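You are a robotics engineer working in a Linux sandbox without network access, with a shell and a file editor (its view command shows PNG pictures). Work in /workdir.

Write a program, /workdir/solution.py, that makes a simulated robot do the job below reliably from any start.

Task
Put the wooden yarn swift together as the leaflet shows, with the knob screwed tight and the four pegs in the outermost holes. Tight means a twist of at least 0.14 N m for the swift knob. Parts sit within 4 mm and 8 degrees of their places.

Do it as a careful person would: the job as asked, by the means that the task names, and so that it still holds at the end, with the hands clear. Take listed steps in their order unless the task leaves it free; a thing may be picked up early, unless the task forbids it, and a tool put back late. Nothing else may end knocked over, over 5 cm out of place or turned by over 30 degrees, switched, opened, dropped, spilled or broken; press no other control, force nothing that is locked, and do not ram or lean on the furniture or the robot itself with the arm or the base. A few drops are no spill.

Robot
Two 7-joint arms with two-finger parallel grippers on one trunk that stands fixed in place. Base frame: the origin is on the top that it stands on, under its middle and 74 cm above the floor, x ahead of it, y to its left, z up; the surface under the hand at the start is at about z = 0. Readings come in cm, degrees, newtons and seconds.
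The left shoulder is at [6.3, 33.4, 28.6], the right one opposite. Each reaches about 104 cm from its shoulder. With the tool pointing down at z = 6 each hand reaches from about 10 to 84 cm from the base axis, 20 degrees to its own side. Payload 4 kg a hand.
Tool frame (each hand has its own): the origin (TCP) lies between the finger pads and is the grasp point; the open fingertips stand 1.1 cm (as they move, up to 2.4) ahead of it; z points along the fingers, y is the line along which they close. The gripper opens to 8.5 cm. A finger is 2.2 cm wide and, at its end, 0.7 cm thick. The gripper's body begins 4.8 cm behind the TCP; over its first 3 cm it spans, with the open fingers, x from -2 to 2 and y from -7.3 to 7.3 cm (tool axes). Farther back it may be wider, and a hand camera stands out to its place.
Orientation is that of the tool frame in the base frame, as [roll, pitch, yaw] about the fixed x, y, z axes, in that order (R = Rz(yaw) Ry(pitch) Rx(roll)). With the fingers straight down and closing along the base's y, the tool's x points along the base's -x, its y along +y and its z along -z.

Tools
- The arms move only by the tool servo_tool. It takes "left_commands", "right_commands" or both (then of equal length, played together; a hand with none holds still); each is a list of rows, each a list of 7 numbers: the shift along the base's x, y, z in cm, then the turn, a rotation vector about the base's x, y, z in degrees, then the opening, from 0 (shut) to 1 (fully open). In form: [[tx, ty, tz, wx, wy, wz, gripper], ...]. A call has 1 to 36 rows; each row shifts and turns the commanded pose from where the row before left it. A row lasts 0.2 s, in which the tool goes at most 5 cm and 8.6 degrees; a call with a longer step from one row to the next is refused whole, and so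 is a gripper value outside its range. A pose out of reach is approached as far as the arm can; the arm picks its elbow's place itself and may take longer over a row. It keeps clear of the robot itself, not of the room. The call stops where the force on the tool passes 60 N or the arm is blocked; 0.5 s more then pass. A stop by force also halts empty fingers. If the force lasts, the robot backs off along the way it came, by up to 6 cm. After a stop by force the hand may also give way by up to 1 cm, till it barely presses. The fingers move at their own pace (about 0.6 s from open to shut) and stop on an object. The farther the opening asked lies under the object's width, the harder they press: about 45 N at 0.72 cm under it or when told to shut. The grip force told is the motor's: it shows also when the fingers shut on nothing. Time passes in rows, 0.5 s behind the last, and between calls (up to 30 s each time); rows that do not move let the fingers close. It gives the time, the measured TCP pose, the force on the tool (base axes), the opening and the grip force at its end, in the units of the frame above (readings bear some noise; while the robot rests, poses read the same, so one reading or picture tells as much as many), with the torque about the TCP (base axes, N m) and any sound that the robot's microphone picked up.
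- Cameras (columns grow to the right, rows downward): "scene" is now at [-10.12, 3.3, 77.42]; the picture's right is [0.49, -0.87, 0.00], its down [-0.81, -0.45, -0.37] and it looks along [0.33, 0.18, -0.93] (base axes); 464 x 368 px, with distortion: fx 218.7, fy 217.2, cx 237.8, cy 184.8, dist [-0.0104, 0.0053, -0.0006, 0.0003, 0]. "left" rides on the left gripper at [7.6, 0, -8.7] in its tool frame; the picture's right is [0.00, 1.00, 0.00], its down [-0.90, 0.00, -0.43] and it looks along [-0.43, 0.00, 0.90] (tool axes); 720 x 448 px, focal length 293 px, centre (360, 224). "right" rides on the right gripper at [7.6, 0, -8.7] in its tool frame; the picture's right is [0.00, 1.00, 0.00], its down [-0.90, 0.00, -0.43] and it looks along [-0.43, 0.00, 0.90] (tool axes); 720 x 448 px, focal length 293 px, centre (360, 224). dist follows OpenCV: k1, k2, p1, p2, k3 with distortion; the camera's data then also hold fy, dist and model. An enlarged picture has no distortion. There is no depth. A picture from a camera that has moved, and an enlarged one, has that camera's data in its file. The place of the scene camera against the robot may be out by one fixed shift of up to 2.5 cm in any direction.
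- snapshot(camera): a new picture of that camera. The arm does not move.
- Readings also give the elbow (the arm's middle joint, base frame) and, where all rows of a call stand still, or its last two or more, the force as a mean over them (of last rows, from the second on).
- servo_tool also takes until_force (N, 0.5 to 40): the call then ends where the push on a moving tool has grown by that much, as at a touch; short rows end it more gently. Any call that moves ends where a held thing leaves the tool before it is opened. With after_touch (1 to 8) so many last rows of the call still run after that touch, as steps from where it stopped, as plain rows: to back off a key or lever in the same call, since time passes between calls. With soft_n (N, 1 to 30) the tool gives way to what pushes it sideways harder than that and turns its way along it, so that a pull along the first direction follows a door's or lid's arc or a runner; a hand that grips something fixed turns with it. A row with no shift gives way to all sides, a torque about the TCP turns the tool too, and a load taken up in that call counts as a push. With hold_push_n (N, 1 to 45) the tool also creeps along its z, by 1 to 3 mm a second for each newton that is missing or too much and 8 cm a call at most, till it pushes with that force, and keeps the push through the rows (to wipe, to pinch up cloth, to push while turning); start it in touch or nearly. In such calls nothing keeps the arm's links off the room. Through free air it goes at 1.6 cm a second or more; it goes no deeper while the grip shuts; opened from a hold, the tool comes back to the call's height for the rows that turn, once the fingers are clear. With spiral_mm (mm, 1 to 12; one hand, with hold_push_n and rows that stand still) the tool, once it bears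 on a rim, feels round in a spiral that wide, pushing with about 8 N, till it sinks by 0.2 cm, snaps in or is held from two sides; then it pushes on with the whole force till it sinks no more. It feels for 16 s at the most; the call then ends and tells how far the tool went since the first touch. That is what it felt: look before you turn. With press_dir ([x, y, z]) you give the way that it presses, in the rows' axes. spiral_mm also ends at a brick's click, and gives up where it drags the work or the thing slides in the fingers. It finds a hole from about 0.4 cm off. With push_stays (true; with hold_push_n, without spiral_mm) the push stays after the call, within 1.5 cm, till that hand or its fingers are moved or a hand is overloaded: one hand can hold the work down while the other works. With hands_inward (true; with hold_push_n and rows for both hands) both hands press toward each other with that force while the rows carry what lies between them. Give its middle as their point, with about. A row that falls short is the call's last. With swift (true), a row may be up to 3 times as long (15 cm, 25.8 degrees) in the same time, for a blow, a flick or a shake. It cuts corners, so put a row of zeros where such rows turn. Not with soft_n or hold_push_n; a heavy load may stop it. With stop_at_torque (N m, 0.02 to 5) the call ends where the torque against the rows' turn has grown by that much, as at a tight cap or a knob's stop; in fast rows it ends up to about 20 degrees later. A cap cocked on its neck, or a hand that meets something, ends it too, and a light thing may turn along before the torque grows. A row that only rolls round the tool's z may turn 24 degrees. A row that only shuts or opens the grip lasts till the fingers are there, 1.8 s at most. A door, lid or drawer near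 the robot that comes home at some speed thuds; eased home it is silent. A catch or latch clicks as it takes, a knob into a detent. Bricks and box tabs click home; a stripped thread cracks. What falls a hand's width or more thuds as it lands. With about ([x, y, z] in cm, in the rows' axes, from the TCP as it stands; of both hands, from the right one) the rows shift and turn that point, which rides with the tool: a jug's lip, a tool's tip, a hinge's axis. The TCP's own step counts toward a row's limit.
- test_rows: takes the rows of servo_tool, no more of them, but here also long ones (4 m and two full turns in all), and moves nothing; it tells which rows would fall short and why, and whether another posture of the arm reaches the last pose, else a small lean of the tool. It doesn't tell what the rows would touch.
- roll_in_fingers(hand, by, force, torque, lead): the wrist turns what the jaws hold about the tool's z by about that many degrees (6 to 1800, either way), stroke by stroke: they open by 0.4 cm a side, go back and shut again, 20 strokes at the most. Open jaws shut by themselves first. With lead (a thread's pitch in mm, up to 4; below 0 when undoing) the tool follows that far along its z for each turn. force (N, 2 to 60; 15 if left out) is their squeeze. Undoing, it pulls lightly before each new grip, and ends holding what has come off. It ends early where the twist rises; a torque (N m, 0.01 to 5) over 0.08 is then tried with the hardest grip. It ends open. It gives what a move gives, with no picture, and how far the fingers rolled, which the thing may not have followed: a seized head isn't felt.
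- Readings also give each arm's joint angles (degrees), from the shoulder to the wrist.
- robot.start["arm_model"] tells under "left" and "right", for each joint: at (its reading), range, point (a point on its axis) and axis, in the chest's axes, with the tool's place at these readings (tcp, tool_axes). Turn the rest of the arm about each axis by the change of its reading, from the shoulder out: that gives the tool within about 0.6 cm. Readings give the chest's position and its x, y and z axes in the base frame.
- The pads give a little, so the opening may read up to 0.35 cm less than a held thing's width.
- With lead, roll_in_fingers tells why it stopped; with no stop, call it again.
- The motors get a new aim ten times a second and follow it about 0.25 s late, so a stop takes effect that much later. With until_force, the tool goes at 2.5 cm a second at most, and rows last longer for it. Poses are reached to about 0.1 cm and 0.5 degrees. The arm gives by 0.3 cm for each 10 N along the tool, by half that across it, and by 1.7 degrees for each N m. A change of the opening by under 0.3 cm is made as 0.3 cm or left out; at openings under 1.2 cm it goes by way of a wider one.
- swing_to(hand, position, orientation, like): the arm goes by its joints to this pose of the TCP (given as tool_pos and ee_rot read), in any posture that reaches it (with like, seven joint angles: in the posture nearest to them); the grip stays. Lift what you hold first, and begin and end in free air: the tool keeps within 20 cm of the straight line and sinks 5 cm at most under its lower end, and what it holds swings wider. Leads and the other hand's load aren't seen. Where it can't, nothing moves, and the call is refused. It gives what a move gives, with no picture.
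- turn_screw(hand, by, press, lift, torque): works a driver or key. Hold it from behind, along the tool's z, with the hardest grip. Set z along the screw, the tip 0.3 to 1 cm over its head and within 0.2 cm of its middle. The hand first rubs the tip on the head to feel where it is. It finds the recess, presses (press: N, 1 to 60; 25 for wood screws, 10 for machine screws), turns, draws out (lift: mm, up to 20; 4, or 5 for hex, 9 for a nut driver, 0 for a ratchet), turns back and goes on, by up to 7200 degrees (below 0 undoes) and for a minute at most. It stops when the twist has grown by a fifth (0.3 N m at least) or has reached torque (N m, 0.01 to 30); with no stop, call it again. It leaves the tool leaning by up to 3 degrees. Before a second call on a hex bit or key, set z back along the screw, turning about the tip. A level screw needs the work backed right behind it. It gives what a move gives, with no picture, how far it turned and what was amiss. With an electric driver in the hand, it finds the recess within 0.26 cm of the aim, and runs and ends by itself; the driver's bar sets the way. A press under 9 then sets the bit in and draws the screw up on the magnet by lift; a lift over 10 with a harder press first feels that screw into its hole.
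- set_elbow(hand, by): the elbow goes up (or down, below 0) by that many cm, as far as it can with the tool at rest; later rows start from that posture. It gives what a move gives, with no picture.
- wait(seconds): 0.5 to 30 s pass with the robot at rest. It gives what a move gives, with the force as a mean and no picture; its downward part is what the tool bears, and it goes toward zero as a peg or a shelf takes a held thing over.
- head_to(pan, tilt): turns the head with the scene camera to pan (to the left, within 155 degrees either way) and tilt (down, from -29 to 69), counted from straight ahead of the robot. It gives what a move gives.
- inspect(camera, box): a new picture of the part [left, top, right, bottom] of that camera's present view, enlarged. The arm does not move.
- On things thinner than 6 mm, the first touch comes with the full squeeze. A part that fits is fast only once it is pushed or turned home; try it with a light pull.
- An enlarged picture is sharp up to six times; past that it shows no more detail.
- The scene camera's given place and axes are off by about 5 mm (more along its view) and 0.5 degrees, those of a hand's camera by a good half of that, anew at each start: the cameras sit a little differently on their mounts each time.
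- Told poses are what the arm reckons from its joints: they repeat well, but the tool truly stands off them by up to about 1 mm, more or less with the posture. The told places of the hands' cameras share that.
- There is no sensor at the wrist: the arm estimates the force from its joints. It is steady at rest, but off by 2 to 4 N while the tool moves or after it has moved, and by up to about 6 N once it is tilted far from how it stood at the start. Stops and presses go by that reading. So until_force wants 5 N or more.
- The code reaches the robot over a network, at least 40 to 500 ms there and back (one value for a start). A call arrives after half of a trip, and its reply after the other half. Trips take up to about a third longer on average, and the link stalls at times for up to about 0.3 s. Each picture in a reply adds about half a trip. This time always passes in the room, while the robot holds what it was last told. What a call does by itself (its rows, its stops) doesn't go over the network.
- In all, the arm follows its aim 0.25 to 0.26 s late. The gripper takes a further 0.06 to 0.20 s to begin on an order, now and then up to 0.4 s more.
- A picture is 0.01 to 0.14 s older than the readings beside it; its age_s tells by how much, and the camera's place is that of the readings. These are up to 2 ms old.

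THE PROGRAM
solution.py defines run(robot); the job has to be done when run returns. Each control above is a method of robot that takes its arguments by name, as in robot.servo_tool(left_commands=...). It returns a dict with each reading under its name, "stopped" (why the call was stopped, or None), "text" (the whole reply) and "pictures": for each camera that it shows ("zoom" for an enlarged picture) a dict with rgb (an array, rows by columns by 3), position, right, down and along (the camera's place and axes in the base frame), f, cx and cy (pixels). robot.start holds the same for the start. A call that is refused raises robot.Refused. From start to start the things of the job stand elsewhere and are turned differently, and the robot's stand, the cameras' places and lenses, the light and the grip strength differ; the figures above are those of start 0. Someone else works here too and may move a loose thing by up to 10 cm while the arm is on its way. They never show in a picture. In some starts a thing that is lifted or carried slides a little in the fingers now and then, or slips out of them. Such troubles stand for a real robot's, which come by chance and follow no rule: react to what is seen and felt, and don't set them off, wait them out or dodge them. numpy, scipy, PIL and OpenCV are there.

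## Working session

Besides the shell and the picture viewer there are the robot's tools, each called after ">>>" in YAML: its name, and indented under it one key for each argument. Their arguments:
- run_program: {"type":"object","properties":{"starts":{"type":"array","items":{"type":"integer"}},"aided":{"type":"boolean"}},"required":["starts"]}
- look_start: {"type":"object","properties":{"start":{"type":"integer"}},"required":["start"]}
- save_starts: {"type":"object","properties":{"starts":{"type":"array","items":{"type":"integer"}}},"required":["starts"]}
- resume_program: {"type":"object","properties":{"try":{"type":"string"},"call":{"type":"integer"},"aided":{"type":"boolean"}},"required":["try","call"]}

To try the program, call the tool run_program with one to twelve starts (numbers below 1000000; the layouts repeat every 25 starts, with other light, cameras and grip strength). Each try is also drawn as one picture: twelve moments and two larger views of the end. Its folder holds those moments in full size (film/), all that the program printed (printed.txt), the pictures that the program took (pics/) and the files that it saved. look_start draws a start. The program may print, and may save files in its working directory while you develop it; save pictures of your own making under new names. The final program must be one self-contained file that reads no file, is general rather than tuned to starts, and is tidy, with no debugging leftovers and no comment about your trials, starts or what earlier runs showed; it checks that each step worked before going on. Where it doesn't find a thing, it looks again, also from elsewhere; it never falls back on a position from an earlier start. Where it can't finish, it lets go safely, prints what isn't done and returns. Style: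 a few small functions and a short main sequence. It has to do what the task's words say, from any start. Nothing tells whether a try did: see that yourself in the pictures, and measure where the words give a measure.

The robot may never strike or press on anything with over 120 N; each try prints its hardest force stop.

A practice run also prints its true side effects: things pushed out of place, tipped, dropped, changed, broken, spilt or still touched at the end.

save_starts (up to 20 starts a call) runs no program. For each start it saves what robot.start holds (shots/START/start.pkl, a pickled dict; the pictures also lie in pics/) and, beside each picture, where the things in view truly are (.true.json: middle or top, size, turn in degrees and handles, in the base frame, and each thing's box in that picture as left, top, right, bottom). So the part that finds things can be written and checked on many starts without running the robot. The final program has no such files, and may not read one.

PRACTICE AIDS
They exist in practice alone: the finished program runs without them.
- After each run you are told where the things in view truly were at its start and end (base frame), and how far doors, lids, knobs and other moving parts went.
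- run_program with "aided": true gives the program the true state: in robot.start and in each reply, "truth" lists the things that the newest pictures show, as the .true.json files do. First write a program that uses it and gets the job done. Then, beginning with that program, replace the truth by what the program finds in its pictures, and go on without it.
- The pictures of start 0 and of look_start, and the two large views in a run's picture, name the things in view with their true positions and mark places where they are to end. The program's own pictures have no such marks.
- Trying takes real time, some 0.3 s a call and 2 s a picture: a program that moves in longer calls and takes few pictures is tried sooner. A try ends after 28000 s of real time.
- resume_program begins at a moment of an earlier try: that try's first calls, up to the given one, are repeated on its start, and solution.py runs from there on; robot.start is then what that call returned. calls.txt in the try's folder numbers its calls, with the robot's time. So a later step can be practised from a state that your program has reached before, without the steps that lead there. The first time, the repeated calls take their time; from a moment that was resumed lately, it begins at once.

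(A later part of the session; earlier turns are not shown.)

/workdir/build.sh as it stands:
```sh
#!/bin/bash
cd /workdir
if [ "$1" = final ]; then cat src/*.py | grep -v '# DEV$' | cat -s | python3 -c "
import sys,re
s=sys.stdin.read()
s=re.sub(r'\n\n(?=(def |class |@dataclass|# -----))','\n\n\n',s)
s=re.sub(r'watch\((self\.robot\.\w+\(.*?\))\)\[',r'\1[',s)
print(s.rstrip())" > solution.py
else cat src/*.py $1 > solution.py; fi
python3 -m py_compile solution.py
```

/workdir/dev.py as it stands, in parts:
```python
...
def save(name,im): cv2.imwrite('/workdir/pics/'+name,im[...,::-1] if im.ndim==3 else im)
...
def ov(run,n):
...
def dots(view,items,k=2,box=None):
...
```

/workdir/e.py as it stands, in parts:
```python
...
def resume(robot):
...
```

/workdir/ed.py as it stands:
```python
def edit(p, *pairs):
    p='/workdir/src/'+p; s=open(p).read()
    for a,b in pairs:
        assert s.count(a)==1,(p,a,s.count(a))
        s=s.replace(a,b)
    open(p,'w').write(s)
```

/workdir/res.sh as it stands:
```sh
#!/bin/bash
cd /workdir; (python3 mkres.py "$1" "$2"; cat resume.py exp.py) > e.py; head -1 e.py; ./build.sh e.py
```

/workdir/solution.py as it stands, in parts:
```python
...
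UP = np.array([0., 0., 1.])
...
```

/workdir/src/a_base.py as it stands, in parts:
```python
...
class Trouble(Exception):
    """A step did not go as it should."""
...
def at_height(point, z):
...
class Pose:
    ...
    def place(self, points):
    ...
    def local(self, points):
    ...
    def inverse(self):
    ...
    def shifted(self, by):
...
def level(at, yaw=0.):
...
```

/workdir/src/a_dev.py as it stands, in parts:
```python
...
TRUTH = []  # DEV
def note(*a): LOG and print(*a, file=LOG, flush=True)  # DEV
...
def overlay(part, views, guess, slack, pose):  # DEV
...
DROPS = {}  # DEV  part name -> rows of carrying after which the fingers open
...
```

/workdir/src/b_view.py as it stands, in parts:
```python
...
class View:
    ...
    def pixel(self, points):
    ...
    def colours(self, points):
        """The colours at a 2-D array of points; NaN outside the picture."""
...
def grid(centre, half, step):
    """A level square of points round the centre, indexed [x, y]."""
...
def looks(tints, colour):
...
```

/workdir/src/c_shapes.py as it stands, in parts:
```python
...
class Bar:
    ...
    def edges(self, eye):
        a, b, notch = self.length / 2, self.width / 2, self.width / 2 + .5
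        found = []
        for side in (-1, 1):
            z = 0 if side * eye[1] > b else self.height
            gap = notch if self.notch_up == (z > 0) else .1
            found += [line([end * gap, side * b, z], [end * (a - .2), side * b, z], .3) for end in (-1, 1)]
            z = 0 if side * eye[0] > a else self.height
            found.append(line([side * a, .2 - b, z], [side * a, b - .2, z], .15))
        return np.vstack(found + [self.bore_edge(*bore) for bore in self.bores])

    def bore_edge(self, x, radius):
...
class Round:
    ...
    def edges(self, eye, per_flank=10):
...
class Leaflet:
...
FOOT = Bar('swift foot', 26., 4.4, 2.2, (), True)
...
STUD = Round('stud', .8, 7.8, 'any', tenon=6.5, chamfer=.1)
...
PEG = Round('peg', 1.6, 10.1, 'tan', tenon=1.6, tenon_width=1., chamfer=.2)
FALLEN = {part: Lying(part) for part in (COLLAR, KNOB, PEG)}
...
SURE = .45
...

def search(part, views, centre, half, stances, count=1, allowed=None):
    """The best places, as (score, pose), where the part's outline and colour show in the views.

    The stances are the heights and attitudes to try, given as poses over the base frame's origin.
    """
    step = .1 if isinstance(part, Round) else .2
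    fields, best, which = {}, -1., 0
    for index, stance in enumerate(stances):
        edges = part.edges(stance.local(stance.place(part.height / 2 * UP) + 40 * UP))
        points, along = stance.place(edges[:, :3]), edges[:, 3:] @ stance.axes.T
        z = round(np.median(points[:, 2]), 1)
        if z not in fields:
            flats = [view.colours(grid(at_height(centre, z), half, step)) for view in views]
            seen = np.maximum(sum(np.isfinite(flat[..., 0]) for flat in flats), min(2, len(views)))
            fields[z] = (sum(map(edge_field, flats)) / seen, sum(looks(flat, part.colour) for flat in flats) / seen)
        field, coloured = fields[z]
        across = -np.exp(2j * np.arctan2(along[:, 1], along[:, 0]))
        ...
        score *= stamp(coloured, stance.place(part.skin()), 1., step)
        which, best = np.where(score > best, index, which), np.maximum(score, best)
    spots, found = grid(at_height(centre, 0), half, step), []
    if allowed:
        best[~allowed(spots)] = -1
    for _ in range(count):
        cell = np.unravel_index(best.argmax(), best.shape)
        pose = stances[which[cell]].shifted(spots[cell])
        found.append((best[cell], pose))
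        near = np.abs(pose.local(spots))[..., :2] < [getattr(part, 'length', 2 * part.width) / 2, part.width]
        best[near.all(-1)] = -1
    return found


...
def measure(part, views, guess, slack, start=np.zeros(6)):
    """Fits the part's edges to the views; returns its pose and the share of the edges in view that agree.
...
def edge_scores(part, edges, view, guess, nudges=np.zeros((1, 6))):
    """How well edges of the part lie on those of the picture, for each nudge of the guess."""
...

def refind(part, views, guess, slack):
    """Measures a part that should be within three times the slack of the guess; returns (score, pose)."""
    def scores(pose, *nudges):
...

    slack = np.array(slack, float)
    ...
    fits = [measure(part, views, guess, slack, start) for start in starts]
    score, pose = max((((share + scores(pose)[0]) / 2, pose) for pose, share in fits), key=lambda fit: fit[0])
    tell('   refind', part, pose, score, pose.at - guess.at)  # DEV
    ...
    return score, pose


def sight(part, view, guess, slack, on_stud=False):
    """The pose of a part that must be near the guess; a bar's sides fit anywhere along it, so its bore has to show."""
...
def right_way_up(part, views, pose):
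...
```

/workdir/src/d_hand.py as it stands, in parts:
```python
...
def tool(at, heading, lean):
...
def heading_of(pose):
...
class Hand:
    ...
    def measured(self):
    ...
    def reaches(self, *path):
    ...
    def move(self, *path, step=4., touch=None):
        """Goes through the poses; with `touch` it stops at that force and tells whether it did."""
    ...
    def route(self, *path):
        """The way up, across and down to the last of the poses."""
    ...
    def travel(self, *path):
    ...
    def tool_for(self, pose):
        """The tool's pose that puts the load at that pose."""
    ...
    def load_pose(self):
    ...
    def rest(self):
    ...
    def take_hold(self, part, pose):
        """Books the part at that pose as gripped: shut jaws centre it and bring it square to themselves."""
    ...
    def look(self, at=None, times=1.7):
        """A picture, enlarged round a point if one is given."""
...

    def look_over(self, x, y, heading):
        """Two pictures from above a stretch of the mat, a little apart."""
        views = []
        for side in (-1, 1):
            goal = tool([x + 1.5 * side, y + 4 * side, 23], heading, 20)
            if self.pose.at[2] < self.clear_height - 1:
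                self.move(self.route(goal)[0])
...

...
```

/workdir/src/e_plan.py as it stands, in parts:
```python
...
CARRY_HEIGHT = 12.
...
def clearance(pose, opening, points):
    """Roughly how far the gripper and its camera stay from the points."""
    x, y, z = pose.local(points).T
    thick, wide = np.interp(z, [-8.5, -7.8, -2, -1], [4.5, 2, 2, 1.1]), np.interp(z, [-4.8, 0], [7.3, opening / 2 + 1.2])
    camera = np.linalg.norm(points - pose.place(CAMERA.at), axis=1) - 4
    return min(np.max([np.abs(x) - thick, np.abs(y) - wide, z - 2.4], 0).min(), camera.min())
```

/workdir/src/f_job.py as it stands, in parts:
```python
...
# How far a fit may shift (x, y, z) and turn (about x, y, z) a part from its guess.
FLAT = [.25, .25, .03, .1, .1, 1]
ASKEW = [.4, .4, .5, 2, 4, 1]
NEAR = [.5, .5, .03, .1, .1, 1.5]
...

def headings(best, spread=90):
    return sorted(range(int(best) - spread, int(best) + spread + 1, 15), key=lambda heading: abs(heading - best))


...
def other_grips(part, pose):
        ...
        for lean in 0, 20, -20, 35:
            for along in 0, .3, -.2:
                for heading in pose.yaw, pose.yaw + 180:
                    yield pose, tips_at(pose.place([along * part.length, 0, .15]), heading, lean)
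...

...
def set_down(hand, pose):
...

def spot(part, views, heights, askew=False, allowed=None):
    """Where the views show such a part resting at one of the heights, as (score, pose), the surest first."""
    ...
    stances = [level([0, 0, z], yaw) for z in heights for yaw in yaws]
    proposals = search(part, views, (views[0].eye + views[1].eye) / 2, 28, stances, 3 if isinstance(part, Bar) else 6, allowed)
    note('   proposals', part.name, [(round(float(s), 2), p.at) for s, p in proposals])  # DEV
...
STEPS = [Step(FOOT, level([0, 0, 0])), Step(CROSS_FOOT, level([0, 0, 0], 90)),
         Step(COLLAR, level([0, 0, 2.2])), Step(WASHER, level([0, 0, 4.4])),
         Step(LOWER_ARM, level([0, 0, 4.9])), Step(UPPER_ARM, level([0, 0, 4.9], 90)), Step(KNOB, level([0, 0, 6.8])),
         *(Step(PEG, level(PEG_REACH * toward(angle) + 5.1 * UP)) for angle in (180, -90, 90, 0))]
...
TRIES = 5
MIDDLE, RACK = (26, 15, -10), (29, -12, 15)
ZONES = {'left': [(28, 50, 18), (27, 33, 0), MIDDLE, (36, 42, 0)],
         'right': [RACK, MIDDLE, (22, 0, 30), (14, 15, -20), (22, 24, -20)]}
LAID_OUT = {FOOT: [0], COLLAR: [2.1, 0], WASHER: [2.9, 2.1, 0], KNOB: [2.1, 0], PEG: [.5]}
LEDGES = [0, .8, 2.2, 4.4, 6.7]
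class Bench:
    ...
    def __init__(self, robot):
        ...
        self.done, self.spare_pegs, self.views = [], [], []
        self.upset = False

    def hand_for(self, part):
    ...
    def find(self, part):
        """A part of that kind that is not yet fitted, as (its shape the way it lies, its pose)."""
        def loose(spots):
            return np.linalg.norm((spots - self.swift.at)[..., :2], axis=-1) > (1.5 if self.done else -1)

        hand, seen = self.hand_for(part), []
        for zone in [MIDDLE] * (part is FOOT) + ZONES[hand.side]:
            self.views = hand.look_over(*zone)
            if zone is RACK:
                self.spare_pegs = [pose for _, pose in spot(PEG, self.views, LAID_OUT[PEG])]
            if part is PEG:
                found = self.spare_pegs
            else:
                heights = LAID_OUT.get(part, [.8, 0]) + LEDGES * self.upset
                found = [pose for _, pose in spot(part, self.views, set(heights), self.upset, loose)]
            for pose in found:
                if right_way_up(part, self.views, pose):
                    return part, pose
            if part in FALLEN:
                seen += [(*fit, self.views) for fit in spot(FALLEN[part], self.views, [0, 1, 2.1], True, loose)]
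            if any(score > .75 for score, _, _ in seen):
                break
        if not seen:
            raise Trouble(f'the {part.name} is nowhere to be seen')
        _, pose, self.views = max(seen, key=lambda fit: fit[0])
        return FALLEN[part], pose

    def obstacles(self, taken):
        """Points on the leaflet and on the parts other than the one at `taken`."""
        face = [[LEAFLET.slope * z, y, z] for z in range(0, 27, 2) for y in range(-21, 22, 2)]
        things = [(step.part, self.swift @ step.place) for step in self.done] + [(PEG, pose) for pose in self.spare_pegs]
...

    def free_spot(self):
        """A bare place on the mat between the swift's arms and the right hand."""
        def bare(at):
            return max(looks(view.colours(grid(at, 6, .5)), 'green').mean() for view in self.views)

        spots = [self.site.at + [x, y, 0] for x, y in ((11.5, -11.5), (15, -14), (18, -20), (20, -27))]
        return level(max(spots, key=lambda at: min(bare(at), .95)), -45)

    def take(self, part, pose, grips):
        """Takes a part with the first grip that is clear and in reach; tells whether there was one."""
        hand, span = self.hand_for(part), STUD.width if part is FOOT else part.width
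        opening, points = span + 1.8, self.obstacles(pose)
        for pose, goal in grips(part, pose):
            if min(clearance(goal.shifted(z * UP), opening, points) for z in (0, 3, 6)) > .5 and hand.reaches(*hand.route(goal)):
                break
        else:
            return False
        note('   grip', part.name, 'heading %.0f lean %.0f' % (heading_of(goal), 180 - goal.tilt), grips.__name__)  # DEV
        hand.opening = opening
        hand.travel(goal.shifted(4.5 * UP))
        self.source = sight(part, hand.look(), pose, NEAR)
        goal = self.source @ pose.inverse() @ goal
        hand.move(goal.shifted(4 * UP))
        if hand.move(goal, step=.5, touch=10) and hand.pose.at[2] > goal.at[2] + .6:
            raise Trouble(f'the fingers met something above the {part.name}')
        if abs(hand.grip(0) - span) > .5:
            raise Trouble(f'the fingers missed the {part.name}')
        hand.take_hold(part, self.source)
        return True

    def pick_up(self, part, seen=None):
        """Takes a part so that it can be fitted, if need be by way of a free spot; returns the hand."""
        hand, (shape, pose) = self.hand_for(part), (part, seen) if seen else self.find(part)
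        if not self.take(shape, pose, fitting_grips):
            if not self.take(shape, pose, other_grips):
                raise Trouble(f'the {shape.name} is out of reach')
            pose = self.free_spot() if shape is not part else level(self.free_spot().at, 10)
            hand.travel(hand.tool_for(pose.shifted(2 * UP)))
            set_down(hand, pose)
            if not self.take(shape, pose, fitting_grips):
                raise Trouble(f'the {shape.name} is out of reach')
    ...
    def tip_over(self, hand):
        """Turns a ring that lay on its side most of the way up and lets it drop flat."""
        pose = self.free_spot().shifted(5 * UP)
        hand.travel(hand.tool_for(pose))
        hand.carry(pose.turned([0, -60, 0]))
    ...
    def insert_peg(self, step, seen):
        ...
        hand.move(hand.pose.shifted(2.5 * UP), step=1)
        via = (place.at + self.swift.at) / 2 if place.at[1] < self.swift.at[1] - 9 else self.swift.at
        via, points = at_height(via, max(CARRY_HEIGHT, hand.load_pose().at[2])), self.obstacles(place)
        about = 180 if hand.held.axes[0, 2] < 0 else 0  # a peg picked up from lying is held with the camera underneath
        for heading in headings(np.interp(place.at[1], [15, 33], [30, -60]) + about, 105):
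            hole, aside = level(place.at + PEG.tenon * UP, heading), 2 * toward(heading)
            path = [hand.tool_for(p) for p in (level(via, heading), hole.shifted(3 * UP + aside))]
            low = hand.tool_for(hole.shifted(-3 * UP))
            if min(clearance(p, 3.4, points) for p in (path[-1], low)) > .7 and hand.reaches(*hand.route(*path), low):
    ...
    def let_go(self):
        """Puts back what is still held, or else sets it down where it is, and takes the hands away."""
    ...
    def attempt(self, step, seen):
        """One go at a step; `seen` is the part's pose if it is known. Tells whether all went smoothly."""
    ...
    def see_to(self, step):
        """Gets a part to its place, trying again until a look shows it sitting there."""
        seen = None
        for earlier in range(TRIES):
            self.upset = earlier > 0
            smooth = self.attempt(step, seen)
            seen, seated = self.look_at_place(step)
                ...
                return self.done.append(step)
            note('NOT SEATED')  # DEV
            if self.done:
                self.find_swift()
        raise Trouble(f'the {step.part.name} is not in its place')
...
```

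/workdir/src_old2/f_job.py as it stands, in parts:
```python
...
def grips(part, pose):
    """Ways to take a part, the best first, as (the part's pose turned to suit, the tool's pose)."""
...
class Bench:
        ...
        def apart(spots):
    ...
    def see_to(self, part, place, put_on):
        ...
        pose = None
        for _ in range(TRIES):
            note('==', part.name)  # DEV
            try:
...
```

```bash
cd /workdir; cat > t9.py <<'E'
from dev import *
P=FALLEN[PEG]; ims=[]
for n,at,yaw in ((30,[27.25,-7.2,0],-13),(673,[29.7,5.6,0],-46),(685,[29.7,5.6,0],-46)):
    part,views,g,slack,pose,truth=ov('031_start6',n)
    s,p=refind(P,views,level(at,yaw),[.25,.25,.03,.1,.1,2]); print(n,s,p.at,p.yaw,[edge_scores(P,P.edges(p.local(v.eye)),v,p) for v in views], measure(P,views,p,np.array([.01]*6))[1])
    print([(round(float(s),2),p.at,round(p.yaw)) for z in (0,1,2.1) for s,p in search(P,views,at,10,[level([0,0,z],y) for y in range(-180,180,5)])])
    row=[]
    for v in views:
        c=v.pixel(p.at).astype(int); im=dots(v,[(P,p,(0,0,255))],k=4); im=im[max(0,4*c[1]-224):,max(0,4*c[0]-300):][:448,:600]
        row.append(cv2.copyMakeBorder(im,0,448-im.shape[0],0,600-im.shape[1],0))
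    ims.append(np.vstack(row))
save('a.png',np.hstack(ims))
E
python3 t9.py | cut -c1-250
```

```text
30 0.6369173295839755 [27.25 -7.17  0.  ] -12.91153835375695 [array([0.76]), array([0.77])] 0.5118110236220472
[(0.59, array([27.25, -7.2 ,  0.  ]), -15), (0.64, array([27.25, -7.4 ,  1.  ]), -15), (0.62, array([27.25, -7.6 ,  2.1 ]), -15)]
673 0.6569645900173666 [29.8   5.74  0.  ] -46.01686627783421 [array([0.71]), array([0.84])] 0.542016806722689
[(0.61, array([29.9,  5.6,  0. ]), -45), (0.65, array([29.7,  5.4,  1. ]), -45), (0.65, array([29.3,  5. ,  2.1]), -45)]
685 0.6804536518335096 [29.79  5.58  0.  ] -45.63554546401023 [array([0.84]), array([0.85])] 0.5135135135135135
[(0.62, array([30.1,  5.4,  0. ]), -45), (0.64, array([29.5,  5.8,  1. ]), -45), (0.63, array([28.9,  6. ,  2.1]), -45)]
```

View /workdir/pics/a.png

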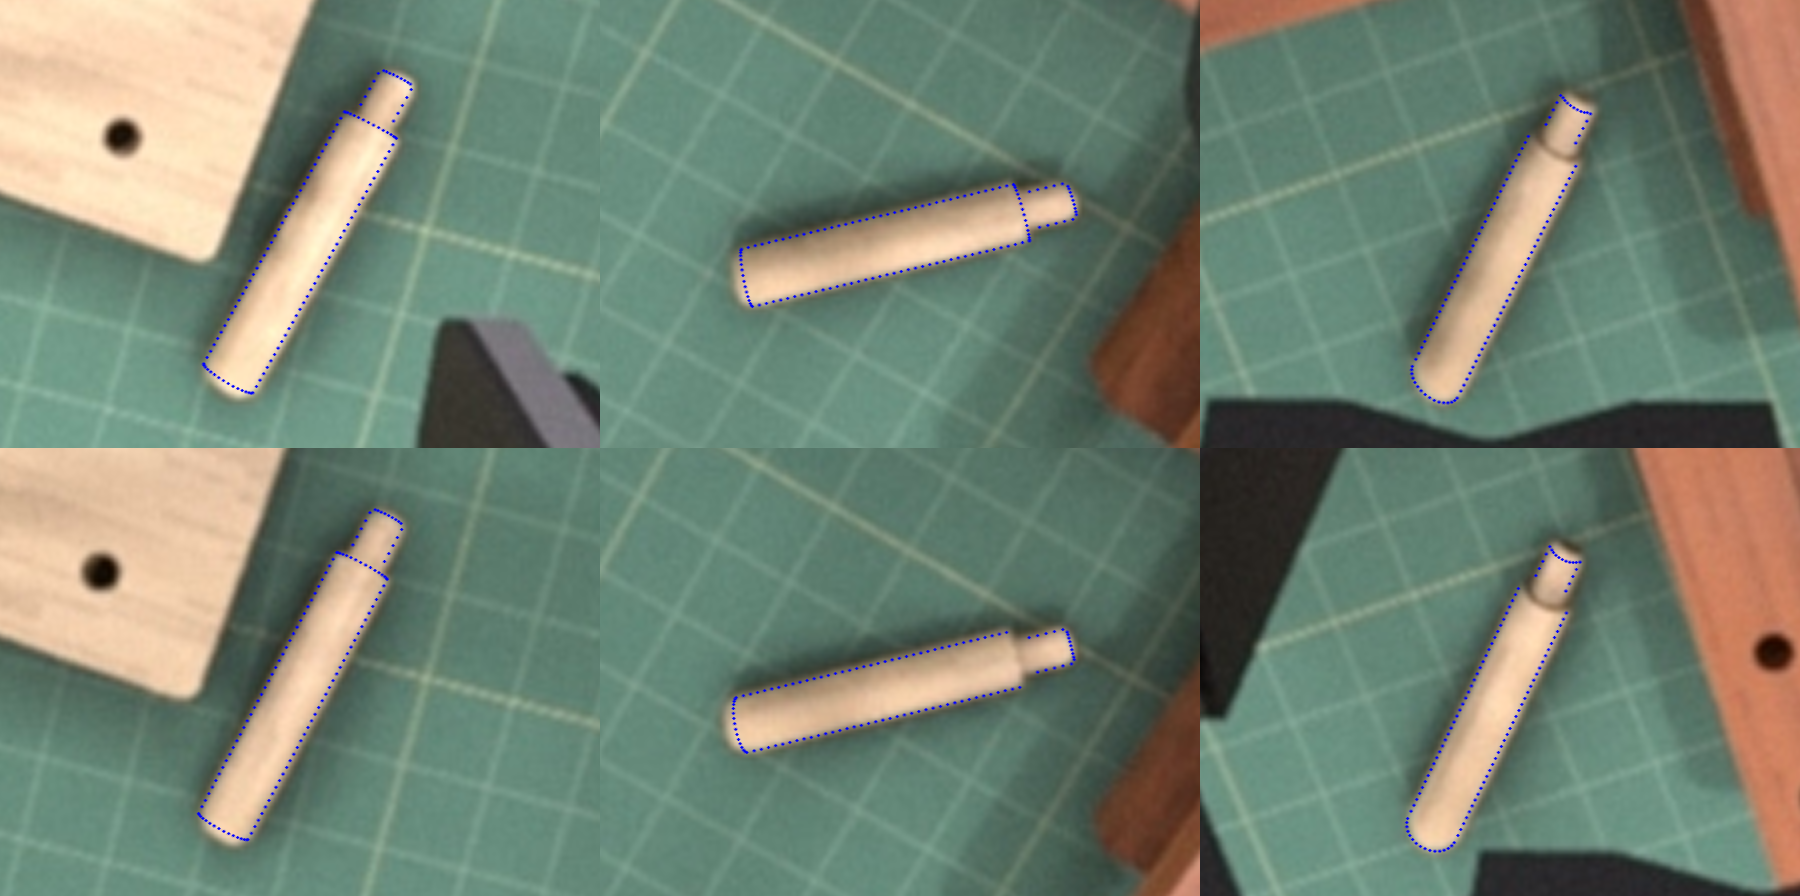

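```bash
cd /workdir; cat > exp.py <<'E'

def run(robot):
    bench = resume(robot)
    for step, rows in zip(STEPS[len(bench.done):], [8, 12, 15, 13]):
        DROPS['peg'] = [rows]
        bench.attempt(step, None)
    for zone in ZONES['right']:
        views = bench.right.look_over(*zone)
        overlay(PEG, views, bench.swift, np.ones(6), bench.swift)
        note([(t['centre'], t['yaw'], t['tilt']) for t in TRUTH if 'yarn peg' in t['name']])
    bench.right.rest()
E
./res.sh 029_start6 "== peg" >/dev/null
```

```text
(no output)
```

>>> resume_program:
  try: "029_start6"
  call: 235
  aided: true

```text
start 6: the program ran to its end; ended at 767 s after 93 calls; force stops 0; side effects: none; picture: runs/032_start6/film.png
truly, at the start (base frame, cm): swift foot middle [16.3, 18.5, 3.9], turned -91.0 degrees; cross foot middle [18.5, 44.5, 1.9], turned 5.0 degrees; swift arm middle [17.8, 51.5, 1.7], turned 5.0 degrees; swift arm middle [17.2, 58.1, 1.7], turned 5.0 degrees; wooden collar middle [7.9, -11.8, 3.2], turned -95.0 degrees; nylon washer middle [8.3, -19.8, 3.2], turned -95.0 degrees; yarn peg middle [20.4, -12.8, 5.6], turned -95.0 degrees; yarn peg middle [25.9, -13.3, 5.6], turned -95.0 degrees; yarn peg middle [19.7, -20.8, 5.6], turned -95.0 degrees; yarn peg middle [25.2, -21.2, 5.6], turned -95.0 degrees; swift knob middle [14.4, -12.8, 3.0], turned -95.0 degrees; yarn swift leaflet middle [53.2, 14.4, 13.3], turned -94.0 degrees; peg rack board middle [16.1, -16.5, 1.5], turned -95.0 degrees; long parts board middle [17.9, 51.1, 0.4], turned -85.0 degrees
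truly, at the end (base frame, cm): swift foot middle [17.7, 15.5, 3.9], turned -92.0 degrees; cross foot middle [17.7, 15.5, 1.1], turned -3.0 degrees; swift arm middle [17.7, 15.6, 5.8], turned -93.0 degrees; swift arm middle [17.7, 15.6, 5.8], turned -3.0 degrees; yarn peg middle [12.7, 14.5, 7.5], turned 162.0 degrees; yarn peg middle [19.7, 0.6, 0.8], turned -22.0 degrees; yarn peg middle [28.7, 26.0, 0.8], turned -20.0 degrees; yarn peg middle [23.8, -6.2, 2.0], turned 43.0 degrees; swift knob middle [17.7, 15.5, 7.7], turned -63.0 degrees; long parts board middle [17.9, 51.1, 0.4], turned -85.0 degrees; peg rack board middle [16.1, -16.5, 1.5], turned -95.0 degrees; yellow t-shirt middle [52.1, -42.2, -0.1], its own corners (two of the hem, then the upper outer ends) [[28.9, -25.9, 0.2], [28.9, -59.2, 0.2], [63.3, -60.4, -8.7], [63.6, -17.3, 0.3]], the middle of its top edge [72.4, -42.5, 0.2], 100% lying open
peg: right hand: the peg slipped out
peg: right hand: the peg slipped out
peg: right hand: the peg slipped out
peg: right hand: the peg slipped out
```

```bash
cd /workdir; tail -32 runs/032_start6/log.txt | grep "^\[" | cut -c1-250;  grep -A1 DROPP runs/032_start6/log.txt | grep servo | cut -c1-60; ls runs/032_start6/ov*.jpg | tail -5; python3 - <<'E'
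from dev import *
fs=sorted(glob.glob('runs/032_start6/ov*.pkl'))[-5:]
ims=[ov('032_start6',int(f[-7:-4]))[1][k].picture['rgb'] for f,k in zip(fs,(1,0,1,0,0))]
save('a.png',np.vstack([np.hstack(ims[1:3]),np.hstack(ims[3:5])]))
E
```

```text
[([12.7, 14.5, 7.5], 162.0, 90), ([19.7, 0.6, 0.8], -22.0, 90), ([28.7, 26.0, 0.8], -20.0, 90), ([23.8, -6.2, 2.0], 43.0, 105)]
[([12.7, 14.5, 7.5], 162.0, 90), ([19.7, 0.6, 0.8], -22.0, 90), ([28.7, 26.0, 0.8], -20.0, 90), ([23.8, -6.2, 2.0], 43.0, 105)]
[([12.7, 14.5, 7.5], 162.0, 90), ([19.7, 0.6, 0.8], -22.0, 90), ([28.7, 26.0, 0.8], -20.0, 90), ([23.8, -6.2, 2.0], 43.0, 105)]
[([12.7, 14.5, 7.5], 162.0, 90), ([19.7, 0.6, 0.8], -22.0, 90), ([28.7, 26.0, 0.8], -20.0, 90), ([23.8, -6.2, 2.0], 43.0, 105)]
[([12.7, 14.5, 7.5], 162.0, 90), ([19.7, 0.6, 0.8], -22.0, 90), ([28.7, 26.0, 0.8], -20.0, 90), ([23.8, -6.2, 2.0], 43.0, 105)]
      . r servo 656.2 [ 23.32 -10.56  20.54] q [ -6.  32. -7
      . r servo 680.9 [18.15 15.7  20.44] q [ 43.  51. -58. 
      . r servo 707.7 [22.09 15.77 20.5 ] q [ 42.  53. -58. 
      . r servo 734.2 [18.91 -1.22 20.46] q [ 18.  38. -70. 
runs/032_start6/ov014.jpg
runs/032_start6/ov015.jpg
runs/032_start6/ov016.jpg
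runs/032_start6/ov017.jpg
runs/032_start6/ov018.jpg
```

View /workdir/pics/a.png

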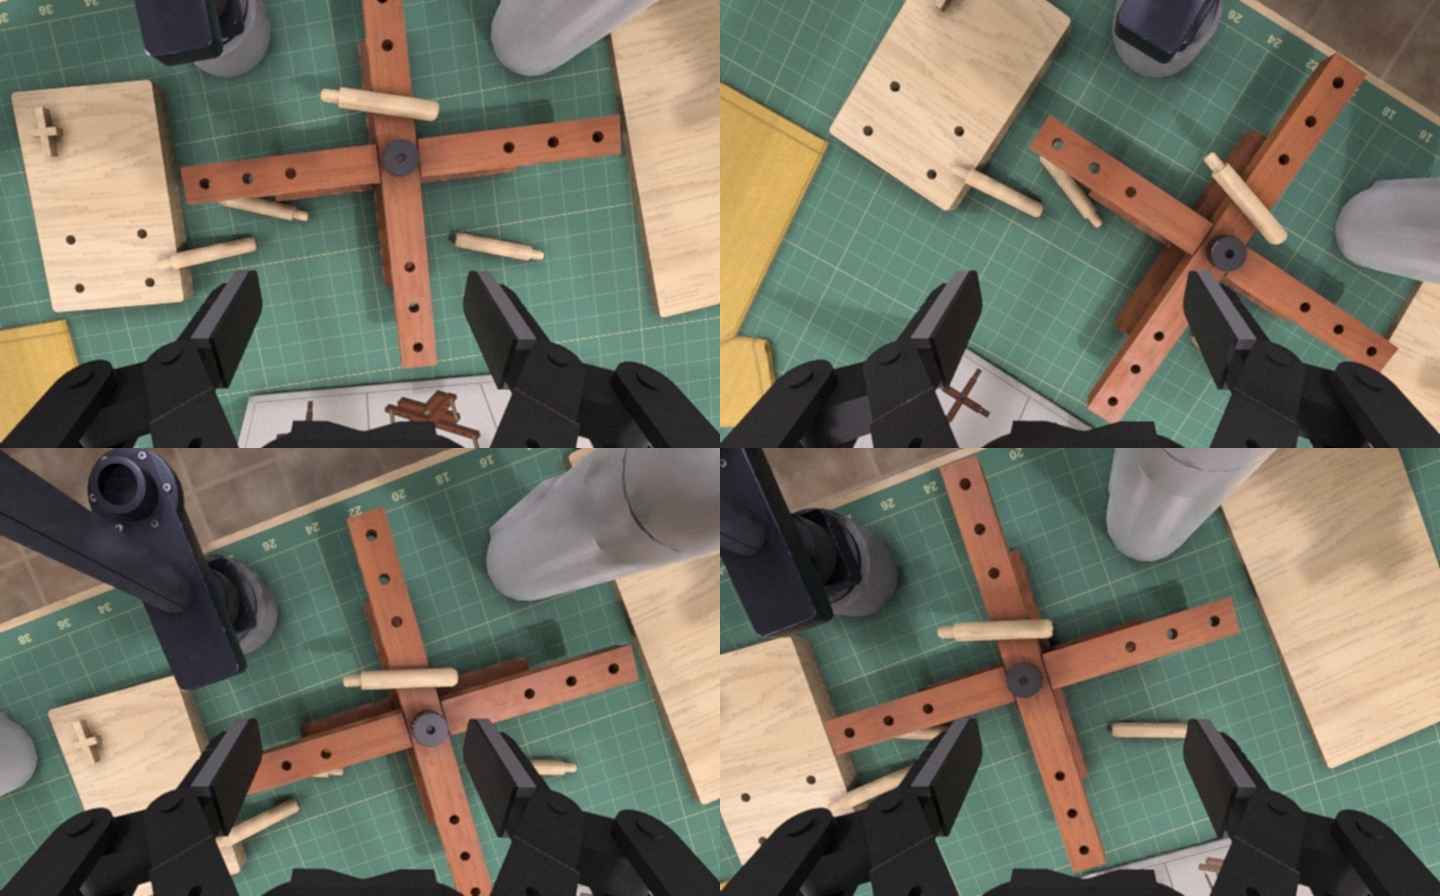

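```bash
cd /workdir; python3 - <<'E'
from ed import edit
edit('f_job.py',('''    found = []
    for score, guess in proposals:
        if score > max(.15, .6 * proposals[0][0]):
            flat = refind(part, views, guess, FLAT)
            tilted = refind(part, views, guess, ASKEW) if askew else flat
            found.append(tilted if tilted[0] > flat[0] + .08 else flat)
    return [(score, pose) for score, pose in sorted(found, key=lambda fit: -fit[0]) if score > SURE]
''','''    found = []
    for guess in [guess for score, guess in proposals if score > max(.15, .6 * proposals[0][0])]:
        ray = guess.at + part.height * UP - eye
        slid = [guess.shifted(ray / ray[2] * (z - guess.at[2])) for z in heights if abs(z - guess.at[2]) < 2.3]
        flat = best(refind(part, views, pose, FLAT) for pose in slid)
        tilted = refind(part, views, flat[1], ASKEW) if askew and flat[0] > .25 else flat
        found.append(tilted if tilted[0] > flat[0] + .06 else flat)
    return [(score, pose) for score, pose in sorted(found, key=lambda fit: -fit[0]) if score > SURE]
'''),
("    proposals = search(part, views, (views[0].eye + views[1].eye) / 2, 28,","    eye = (views[0].eye + views[1].eye) / 2\n    proposals = search(part, views, eye, 28,"),
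("FLAT = [.25, .25, .03, .1, .1, 1]\nASKEW = [.4, .4, .5, 2, 4, 1]","FLAT = [.25, .25, .03, .1, .1, 1.5]\nASKEW = [.4, .4, .5, 2, 6, 1.5]"))
edit('c_shapes.py',("def refind(part","def best(fits):\n    return max(fits, key=lambda fit: fit[0])\n\n\ndef refind(part"),
("max((((share + scores(pose)[0]) / 2, pose) for pose, share in fits), key=lambda fit: fit[0])","best(((share + scores(pose)[0]) / 2, pose) for pose, share in fits)"),
("fields, best, which = {}, -1., 0","fields, top, which = {}, -1., 0"),
("which, best = np.where(score > best, index, which), np.maximum(score, best)","which, top = np.where(score > top, index, which), np.maximum(score, top)"),
("        best[~allowed(spots)] = -1","        top[~allowed(spots)] = -1"),
("np.unravel_index(best.argmax(), best.shape)","np.unravel_index(top.argmax(), top.shape)"),
("found.append((best[cell], pose))","found.append((top[cell], pose))"),
("best[near.all(-1)] = -1","top[near.all(-1)] = -1"))
E
cat > t9.py <<'E'
from dev import *
import time
def show_(r): return [(round(float(s),2),p.place([0,0,.8]),round(float(p.yaw)),round(float(p.tilt))) for s,p in r]
for run,n in [('032_start6',k) for k in range(14,19)]+[('031_start6',k) for k in (30,54,66,661,685)]:
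    part,views,g,slack,pose,truth=ov(run,n)
    t=time.time(); r=spot(FALLEN[PEG],views,[0,1,2.1,6.7],True); print(n,'%.1f'%(time.time()-t),*show_(r))
E
python3 t9.py | sed 's/array//g' | cut -c1-250
```

```text
14 16.4 (0.73, ([19.97,  0.26,  1.8 ]), -113, 0) (0.67, ([23.91, -6.13,  1.65]), 91, 8) (0.47, ([ 27.58, -14.82,   1.8 ]), 85, 0) (0.46, ([20.98, -2.06,  7.5 ]), -111, 0)
15 17.4 (0.76, ([12.81, 14.62,  7.5 ]), 71, 0) (0.67, ([28.87, 26.08,  0.8 ]), -110, 0) (0.57, ([23.86, -5.91,  2.42]), 93, 7) (0.48, ([10.75, 15.88,  0.8 ]), -110, 0)
16 15.6 (0.82, ([12.77, 14.38,  7.68]), 71, 1) (0.56, ([23.71, -5.81,  2.91]), 93, 4) (0.54, ([11.74, 18.01,  2.9 ]), 71, 0) (0.48, ([19.77,  0.56,  2.9 ]), 68, 0)
17 15.1 (0.75, ([12.78, 14.7 ,  7.81]), 72, 0) (0.45, ([16.55, 25.08,  1.8 ]), -92, 0)
18 15.4 (0.72, ([12.8 , 14.63,  7.5 ]), 71, 0) (0.67, ([28.17, 26.11,  2.9 ]), -111, 0)
30 14.9 (0.68, ([27.27, -7.19,  1.2 ]), -13, 0) (0.47, ([ 27.6 , -14.84,   1.8 ]), 85, 0)
54 15.5 (0.67, ([27.45, -7.11,  0.8 ]), -13, 0)
66 15.7
661 16.7 (0.5, ([20.46,  6.82,  0.7 ]), -93, 1) (0.48, ([23.57, -8.69,  1.79]), -5, 0) (0.46, ([27.92,  7.39,  2.9 ]), -46, 0) (0.46, ([23.39, -8.68,  1.8 ]), 175, 0)
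685 13.7 (0.66, ([29.84,  5.55,  0.8 ]), -46, 0)
```

```bash
cd /workdir; grep -l "left the tool" runs/*/log.txt runs/*/printed.txt 2>/dev/null; for f in $(grep -l "left the tool" runs/*/log.txt | grep -v 030_); do grep -B4 -A1 "left the tool" $f | cut -c1-200; done; grep -n "thud" runs/02[4-9]*/log.txt | cut -c1-220 | head; tail -3 runs/032_start6/calls.txt; head -2 runs/032_start6/calls.txt
```

```text
runs/026_start1/log.txt
runs/030_start7/log.txt
runs/031_start6/log.txt
runs/005_start2/printed.txt
runs/009_start27/printed.txt
runs/026_start1/printed.txt
      . r servo 620.2 [ 21.34 -18.61  13.04] q [ -8.  39. -76. 129.  37.  62. 133.] F [-0.1  0.3  0.2] w 3.4 
      . r servo 622.6 [ 21.39 -18.57   8.97] q [ -3.  44. -69. 132.  44.  56. 128.] F [ 1.3 -1.6  1.4] w 3.4 
      . r servo 623.8 [ 21.37 -18.55   8.96] q [ -3.  43. -68. 132.  44.  56. 128.] F [-0.1 -1.3  0.6] w 1.6 
      . r servo 625.0 [ 21.38 -18.58  11.49] q [ -6.  41. -73. 130.  39.  60. 131.] F [-0.5 -1.9 -2.2] w 1.6 
      . r servo 626.9 [20.25 -8.89 20.49] q [ -1.  31. -73. 113.  18.  67. 115.] F [-0.6 -0.9 -2.1] w 0.0 stopped in row 8 (right hand): the held thing left the tool; the commanded pose is now the mea
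TROUBLE right hand: stopped in row 8 (right hand): the held thing left the tool; the commanded pose is now the measured one
      . r servo 628.9 [ 26.96 -26.03  22.01] q [-36.  35. -84. 115.  26.  82. 144.] F [-1.9 -1.2 -0.2] w 0.0 
      (ov640)
      . r servo 2366.4 [27.67 -3.42  7.13] q [ 26.  36. -40. 119.  38.  38.  74.] F [ 0.  -0.3  1.2] w 3.36 
      . r servo 2368.9 [27.68 -3.44  3.04] q [ 30.  41. -34. 121.  44.  32.  69.] F [-2.  -1.1  0.6] w 3.36 
      . r servo 2370.2 [27.68 -3.44  3.05] q [ 30.  41. -34. 121.  44.  32.  69.] F [-2.  -1.4  0.3] w 1.56 
      . r servo 2373.0 [29.48  4.07 15.78] q [ 31.  33. -40. 100.  25.  56.  54.] F [-0.5 -1.8 -1.7] w 0.0 stopped in row 11 (right hand): the held thing left the tool; the commanded pose is now the m
TROUBLE right hand: the fallen peg slipped out
runs/026_start1/log.txt:355:      . r servo 626.9 [20.25 -8.89 20.49] q [ -1.  31. -73. 113.  18.  67. 115.] F [-0.6 -0.9 -2.1] w 0.0 stopped in row 8 (right hand): the held thing left the tool; the commanded pose is now
326 762.2 s snapshot
327 766.2 s servo_tool
328 767.3 s swing_to
1 1.2 s servo_tool
2 2.3 s servo_tool
```

```bash
cd /workdir; cp -r src src_old3; python3 - <<'E'
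from ed import edit
edit('e_plan.py',("    thick, wide = np.interp(z, [-8.5, -7.8, -2, -1], [4.5, 2, 2, 1.1]), np.interp(z, [-4.8, 0], [7.3, opening / 2 + 1.2])\n",
"    thick = np.interp(z, [-8.5, -7.8, -2, -1], [4.5, 2, 2, 1.1])\n    wide = np.interp(z, [-6.6, -2.1, 0, 2.4], opening * np.array([.12, .5, .5, .5]) + [6.4, 3.1, 1.3, .7])\n"))
edit('d_hand.py',('''    def look_over(self, x, y, heading):
        """Two pictures from above a stretch of the mat, a little apart."""
        views = []
        for side in (-1, 1):
            goal = tool([x + 1.5 * side, y + 4 * side, 23], heading, 20)
''','''    def look_over(self, x, y, heading, count=2):
        """Two or three pictures from above a stretch of the mat, a little apart."""
        views = []
        for shift in [[-1.5, -4, 0], [1.5, 4, 0], [-7, 5, 0]][:count]:
            goal = tool(np.add([x, y, 23], shift), heading, 20)
'''))
edit('f_job.py',
("    eye = (views[0].eye + views[1].eye) / 2\n","    eye = np.mean([view.eye for view in views], 0)\n"),
('''            for along in 0, .3, -.2:
''','''            for along in 0, .3, -.25:
'''),
('''            return np.linalg.norm((spots - self.swift.at)[..., :2], axis=-1) > (1.5 if self.done else -1)
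''','''            taken = [(self.swift @ step.place).at for step in self.done]
            return np.all([np.linalg.norm((spots - at)[..., :2], axis=-1) > 1.5 for at in taken] + [spots[..., 2] == 0], 0)
'''),
('''        hand, seen = self.hand_for(part), []
        for zone in [MIDDLE] * (part is FOOT) + ZONES[hand.side]:
            self.views = hand.look_over(*zone)
            if zone is RACK:
                self.spare_pegs = [pose for _, pose in spot(PEG, self.views, LAID_OUT[PEG])]
            if part is PEG:
                found = self.spare_pegs
            else:
                heights = LAID_OUT.get(part, [.8, 0]) + LEDGES * self.upset
                found = [pose for _, pose in spot(part, self.views, set(heights), self.upset, loose)]
            for pose in found:
                if right_way_up(part, self.views, pose):
                    return part, pose
            if part in FALLEN:
                seen += [(*fit, self.views) for fit in spot(FALLEN[part], self.views, [0, 1, 2.1], True, loose)]
            if any(score > .75 for score, _, _ in seen):
                break
        if not seen:
            raise Trouble(f'the {part.name} is nowhere to be seen')
        _, pose, self.views = max(seen, key=lambda fit: fit[0])
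        return FALLEN[part], pose
''','''        hand, astray, seen = self.hand_for(part), part in self.astray, []
        heights = set(LAID_OUT.get(part, [.8, 0]) + ([0, 2.1] if part is PEG else LEDGES) * astray)
        for zone in [MIDDLE] * (part is FOOT) + ZONES[hand.side]:
            self.views = hand.look_over(*zone, count=2 + astray)
            found = [pose for _, pose in spot(part, self.views, heights, astray and part is not PEG, loose)]
            if zone is RACK:
                self.spare_pegs = found if part is PEG else [pose for _, pose in spot(PEG, self.views, LAID_OUT[PEG])]
            for pose in sorted(found, key=lambda pose: -pose.at[2]) if part is PEG and astray else found:
                if right_way_up(part, self.views, pose):
                    return part, pose
            if astray and part in FALLEN:
                seen += [(*fit, self.views) for fit in spot(FALLEN[part], self.views, [0, 1, 2.1, 6.7], True, loose)]
            if seen and best(seen)[0] > .62:
                break
        if not seen:
            raise Trouble(f'the {part.name} is nowhere to be seen')
        _, pose, self.views = best(seen)
        return FALLEN[part], pose
'''),
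('''    def obstacles(self, taken):
        """Points on the leaflet and on the parts other than the one at `taken`."""
''','''    def obstacles(self, taken):
        """Points on the leaflet and on the parts other than the one at that pose."""
'''),
('''    def free_spot(self):
        """A bare place on the mat between the swift's arms and the right hand."""
        def bare(at):
            return max(looks(view.colours(grid(at, 6, .5)), 'green').mean() for view in self.views)

        spots = [self.site.at + [x, y, 0] for x, y in ((11.5, -11.5), (15, -14), (18, -20), (20, -27))]
        return level(max(spots, key=lambda at: min(bare(at), .95)), -45)

    def take(self, part, pose, grips):
        """Takes a part with the first grip that is clear and in reach; tells whether there was one."""
        hand, span = self.hand_for(part), STUD.width if part is FOOT else part.width
        opening, points = span + 1.8, self.obstacles(pose)
        for pose, goal in grips(part, pose):
            if min(clearance(goal.shifted(z * UP), opening, points) for z in (0, 3, 6)) > .5 and hand.reaches(*hand.route(goal)):
                break
        else:
            return False
        note('   grip', part.name, 'heading %.0f lean %.0f' % (heading_of(goal), 180 - goal.tilt), grips.__name__)  # DEV
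        hand.opening = opening
        hand.travel(goal.shifted(4.5 * UP))
        self.source = sight(part, hand.look(), pose, NEAR)
        goal = self.source @ pose.inverse() @ goal
        hand.move(goal.shifted(4 * UP))
        if hand.move(goal, step=.5, touch=10) and hand.pose.at[2] > goal.at[2] + .6:
            raise Trouble(f'the fingers met something above the {part.name}')
        if abs(hand.grip(0) - span) > .5:
            raise Trouble(f'the fingers missed the {part.name}')
        hand.take_hold(part, self.source)
        return True

    def pick_up(self, part, seen=None):
        """Takes a part so that it can be fitted, if need be by way of a free spot; returns the hand."""
        hand, (shape, pose) = self.hand_for(part), (part, seen) if seen else self.find(part)
        if not self.take(shape, pose, fitting_grips):
            if not self.take(shape, pose, other_grips):
                raise Trouble(f'the {shape.name} is out of reach')
            pose = self.free_spot() if shape is not part else level(self.free_spot().at, 10)
            hand.travel(hand.tool_for(pose.shifted(2 * UP)))
            set_down(hand, pose)
            if not self.take(shape, pose, fitting_grips):
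                raise Trouble(f'the {shape.name} is out of reach')
''','''    def clutter(self, part, pose):
        """Points on the wooden things, such as the rack, that stand round a small part on the mat."""
        spots = grid(at_height(pose.at, 2.1), 12, .4)
        wooden = np.mean([looks(view.colours(spots), 'tan') for view in self.views], 0) > .6
        wooden = cv2.morphologyEx(np.uint8(wooden), cv2.MORPH_OPEN, np.ones((3, 3))) > 0
        own = np.abs(pose.local(spots))[..., :2] < np.array([getattr(part, 'length', part.width), part.width]) / 2 + .9
        return spots[wooden & ~own.all(-1) & (pose.at[2] < 1.6)]

    def choose_grip(self, part, pose, grips, margin):
        """The first grip that is that far clear of things and in reach, as (the part's pose, the tool's, the opening)."""
        hand, points = self.hand_for(part), self.obstacles(pose)
        if hand is self.right and part is not FOOT:
            points = np.vstack([points, self.clutter(part, pose)])
        opening = span(part) + (1.8 if margin > .4 else .8)
        for pose, goal in grips(part, pose):
            if min(clearance(goal.shifted(z * UP), opening, points) for z in (0, 2, 4, 6)) > margin:
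                if hand.reaches(*hand.route(goal)):
                    return pose, goal, opening

    def take(self, part, pose, grips, margin=.5):
        """Takes a part with the first of the grips that will do; tells whether there was one."""
        hand, grip = self.hand_for(part), self.choose_grip(part, pose, grips, margin)
        if not grip:
            return False
        pose, goal, hand.opening = grip
        note('   grip', part.name, 'heading %.0f lean %.0f' % (heading_of(goal), 180 - goal.tilt), grips.__name__, margin)  # DEV
        hand.travel(goal.shifted(4.5 * UP))
        view, fallen = hand.look(), isinstance(part, Lying)
        if fallen or pose.tilt > 1:
            pose, goal = (lambda fit: (fit, goal.shifted(fit.at - pose.at)))(refind(part, [view, view] + self.views, pose, ASKEW)[1])
        self.source = sight(part, view, pose, NEAR)
        goal = self.source @ pose.inverse() @ goal
        hand.move(goal.shifted(4 * UP))
        if hand.move(goal.shifted(-.5 * fallen * UP), step=.4, touch=8) and hand.pose.at[2] > goal.at[2] + .6:
            raise Trouble(f'the fingers met something above the {part.name}')
        if fallen:
            hand.move(hand.measured().shifted(.2 * UP))
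        if abs(hand.grip(0) - span(part)) > .5:
            raise Trouble(f'the fingers missed the {part.name}')
        hand.take_hold(part, self.source)
        return True

    def free_spot(self, part):
        """A bare place on the mat from which the part in the right hand can be taken up for fitting."""
        def bare(at):
            return max(looks(view.colours(grid(at, 5, .5)), 'green').mean() for view in self.views)

        spots = [self.site.at + [x, y, 0] for x, y in ((11.5, -11.5), (14, -15), (17, -20), (20, -27))]
        for at in sorted(spots, key=lambda at: -min(bare(at), .9)):
            for pose in (level(at, yaw) for yaw in ((-60, -45, -75, -30) if isinstance(part, Lying) else (10, -20, -50))):
                there = self.right.tool_for(pose)
                if clearance(there, span(part) + 1.8, self.obstacles(pose)) > .3 and self.right.reaches(*self.right.route(there)):
                    if self.choose_grip(part, pose, fitting_grips, .5):
                        return pose
        raise Trouble(f'there is no room to lay the {part.name} down')

    def pick_up(self, part, seen=None):
        """Takes a part so that it can be fitted, if need be by way of a free spot; returns the hand."""
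        hand, (shape, pose) = self.hand_for(part), (part, seen) if seen else self.find(part)
        for _ in range(3):
            if (shape is part or pose.at[2] < .5 and pose.tilt < 3) and self.take(shape, pose, fitting_grips):
                break
            if not any(self.take(shape, pose, other_grips, margin) for margin in (.5, .2, -.3)):
                raise Trouble(f'the {shape.name} is out of reach')
            hand.move(hand.pose.shifted(2 * UP), step=1)
            pose = self.free_spot(shape)
            hand.travel(hand.tool_for(pose.shifted(2 * UP)))
            set_down(hand, pose)
            if shape is not part:
                shape, pose = self.find(part)
        else:
            raise Trouble(f'the {shape.name} cannot be gripped for fitting')
'''),
("        pose = self.free_spot().shifted(5 * UP)\n","        pose = self.free_spot(hand.load).shifted(5 * UP)\n"),
("        self.upset = False\n","        self.astray = set()\n"),
("""        for earlier in range(TRIES):
            self.upset = earlier > 0
""","""        for _ in range(TRIES):
"""),
("""            note('NOT SEATED')  # DEV
""","""            note('NOT SEATED')  # DEV
            self.astray.add(step.part)
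"""),
("def headings(best, spread=90):\n    return sorted(range(int(best) - spread, int(best) + spread + 1, 15), key=lambda heading: abs(heading - best))",
 "def headings(first, spread=90):\n    return sorted(range(int(first) - spread, int(first) + spread + 1, 15), key=lambda heading: abs(heading - first))\n\n\ndef span(part):\n    \"\"\"The width between the fingers that hold it; the foot is held by its stud.\"\"\"\n    return STUD.width if part is FOOT else part.width"),
("""        via = (place.at + self.swift.at) / 2 if place.at[1] < self.swift.at[1] - 9 else self.swift.at
        via, points = at_height(via, max(CARRY_HEIGHT, hand.load_pose().at[2])), self.obstacles(place)
""","""        beyond = place.at[0] < self.swift.at[0] - 9 or place.at[1] > self.swift.at[1] + 9
        height, points = max(CARRY_HEIGHT, hand.load_pose().at[2]), self.obstacles(place)
        over_mat, over_hub = (at_height(self.swift.at + by, height) for by in ([8, -11, 0], 0))
"""),
("""            path = [hand.tool_for(p) for p in (level(via, heading), hole.shifted(3 * UP + aside))]
""","""            way = [level(over_mat, hand.load_pose().yaw)] + [level(over_hub, heading)] * int(beyond)
            path = [hand.tool_for(pose) for pose in (*way, hole.shifted(3 * UP + aside))]
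"""))
E
grep -n "def roll_upright" -A5 src/f_job.py
```

```text
265:    def roll_upright(self, hand):
266-        """Half a turn of the slanting tool about its own axis brings a lying peg's tenon down."""
267-        high, way = Pose(at_height(hand.pose.at, 27), hand.pose.axes), np.sign(heading_of(hand.pose) - SEAM + 180)
268-        hand.move(high, *(high.turned([0, 0, way * angle]) for angle in (90, 180)))
269-
270-    def tip_over(self, hand):
```

```bash
cd /workdir; python3 - <<'E'
from ed import edit
edit('f_job.py',
('''        if fallen or pose.tilt > 1:
            pose, goal = (lambda fit: (fit, goal.shifted(fit.at - pose.at)))(refind(part, [view, view] + self.views, pose, ASKEW)[1])
        self.source = sight(part, view, pose, NEAR)
''','''        guess = refind(part, [view, view] + self.views, pose, ASKEW)[1] if fallen or pose.tilt > 1 else pose
        self.source = sight(part, view, guess, NEAR)
'''),
('''        def loose(spots):
            taken = [(self.swift @ step.place).at for step in self.done]
            return np.all([np.linalg.norm((spots - at)[..., :2], axis=-1) > 1.5 for at in taken] + [spots[..., 2] == 0], 0)

''','''        fitted = [(self.swift @ step.place).at for step in self.done]
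'''),
("astray and part is not PEG, loose)","astray and part is not PEG, fitted)"),
("True, loose)","True, fitted)"),
("askew=False, allowed=None):","askew=False, taken=()):"),
("else 6, allowed)","else 6, taken)"))
edit('c_shapes.py',("count=1, allowed=None):","count=1, taken=()):"),
("""    if allowed:
        top[~allowed(spots)] = -1
""","""    for at in taken:
        top[np.linalg.norm((spots - at)[..., :2], axis=-1) < 1.5] = -1
"""),
("given as poses over the base frame's origin.\n","given as poses over the base frame's origin;\n    places that are taken are left out.\n"))
E
cat > exp.py <<'E'

def run(robot):
    bench = resume(robot)
    bench.astray.add(PEG)
    global TRIES
    TRIES = 1
    for step in STEPS[len(bench.done):][::-1]:
        try: bench.see_to(step)
        except Trouble as trouble: note('GAVE UP', trouble); bench.let_go(); break
E
./res.sh 029_start6 "== peg" >/dev/null
```

```text
(no output)
```

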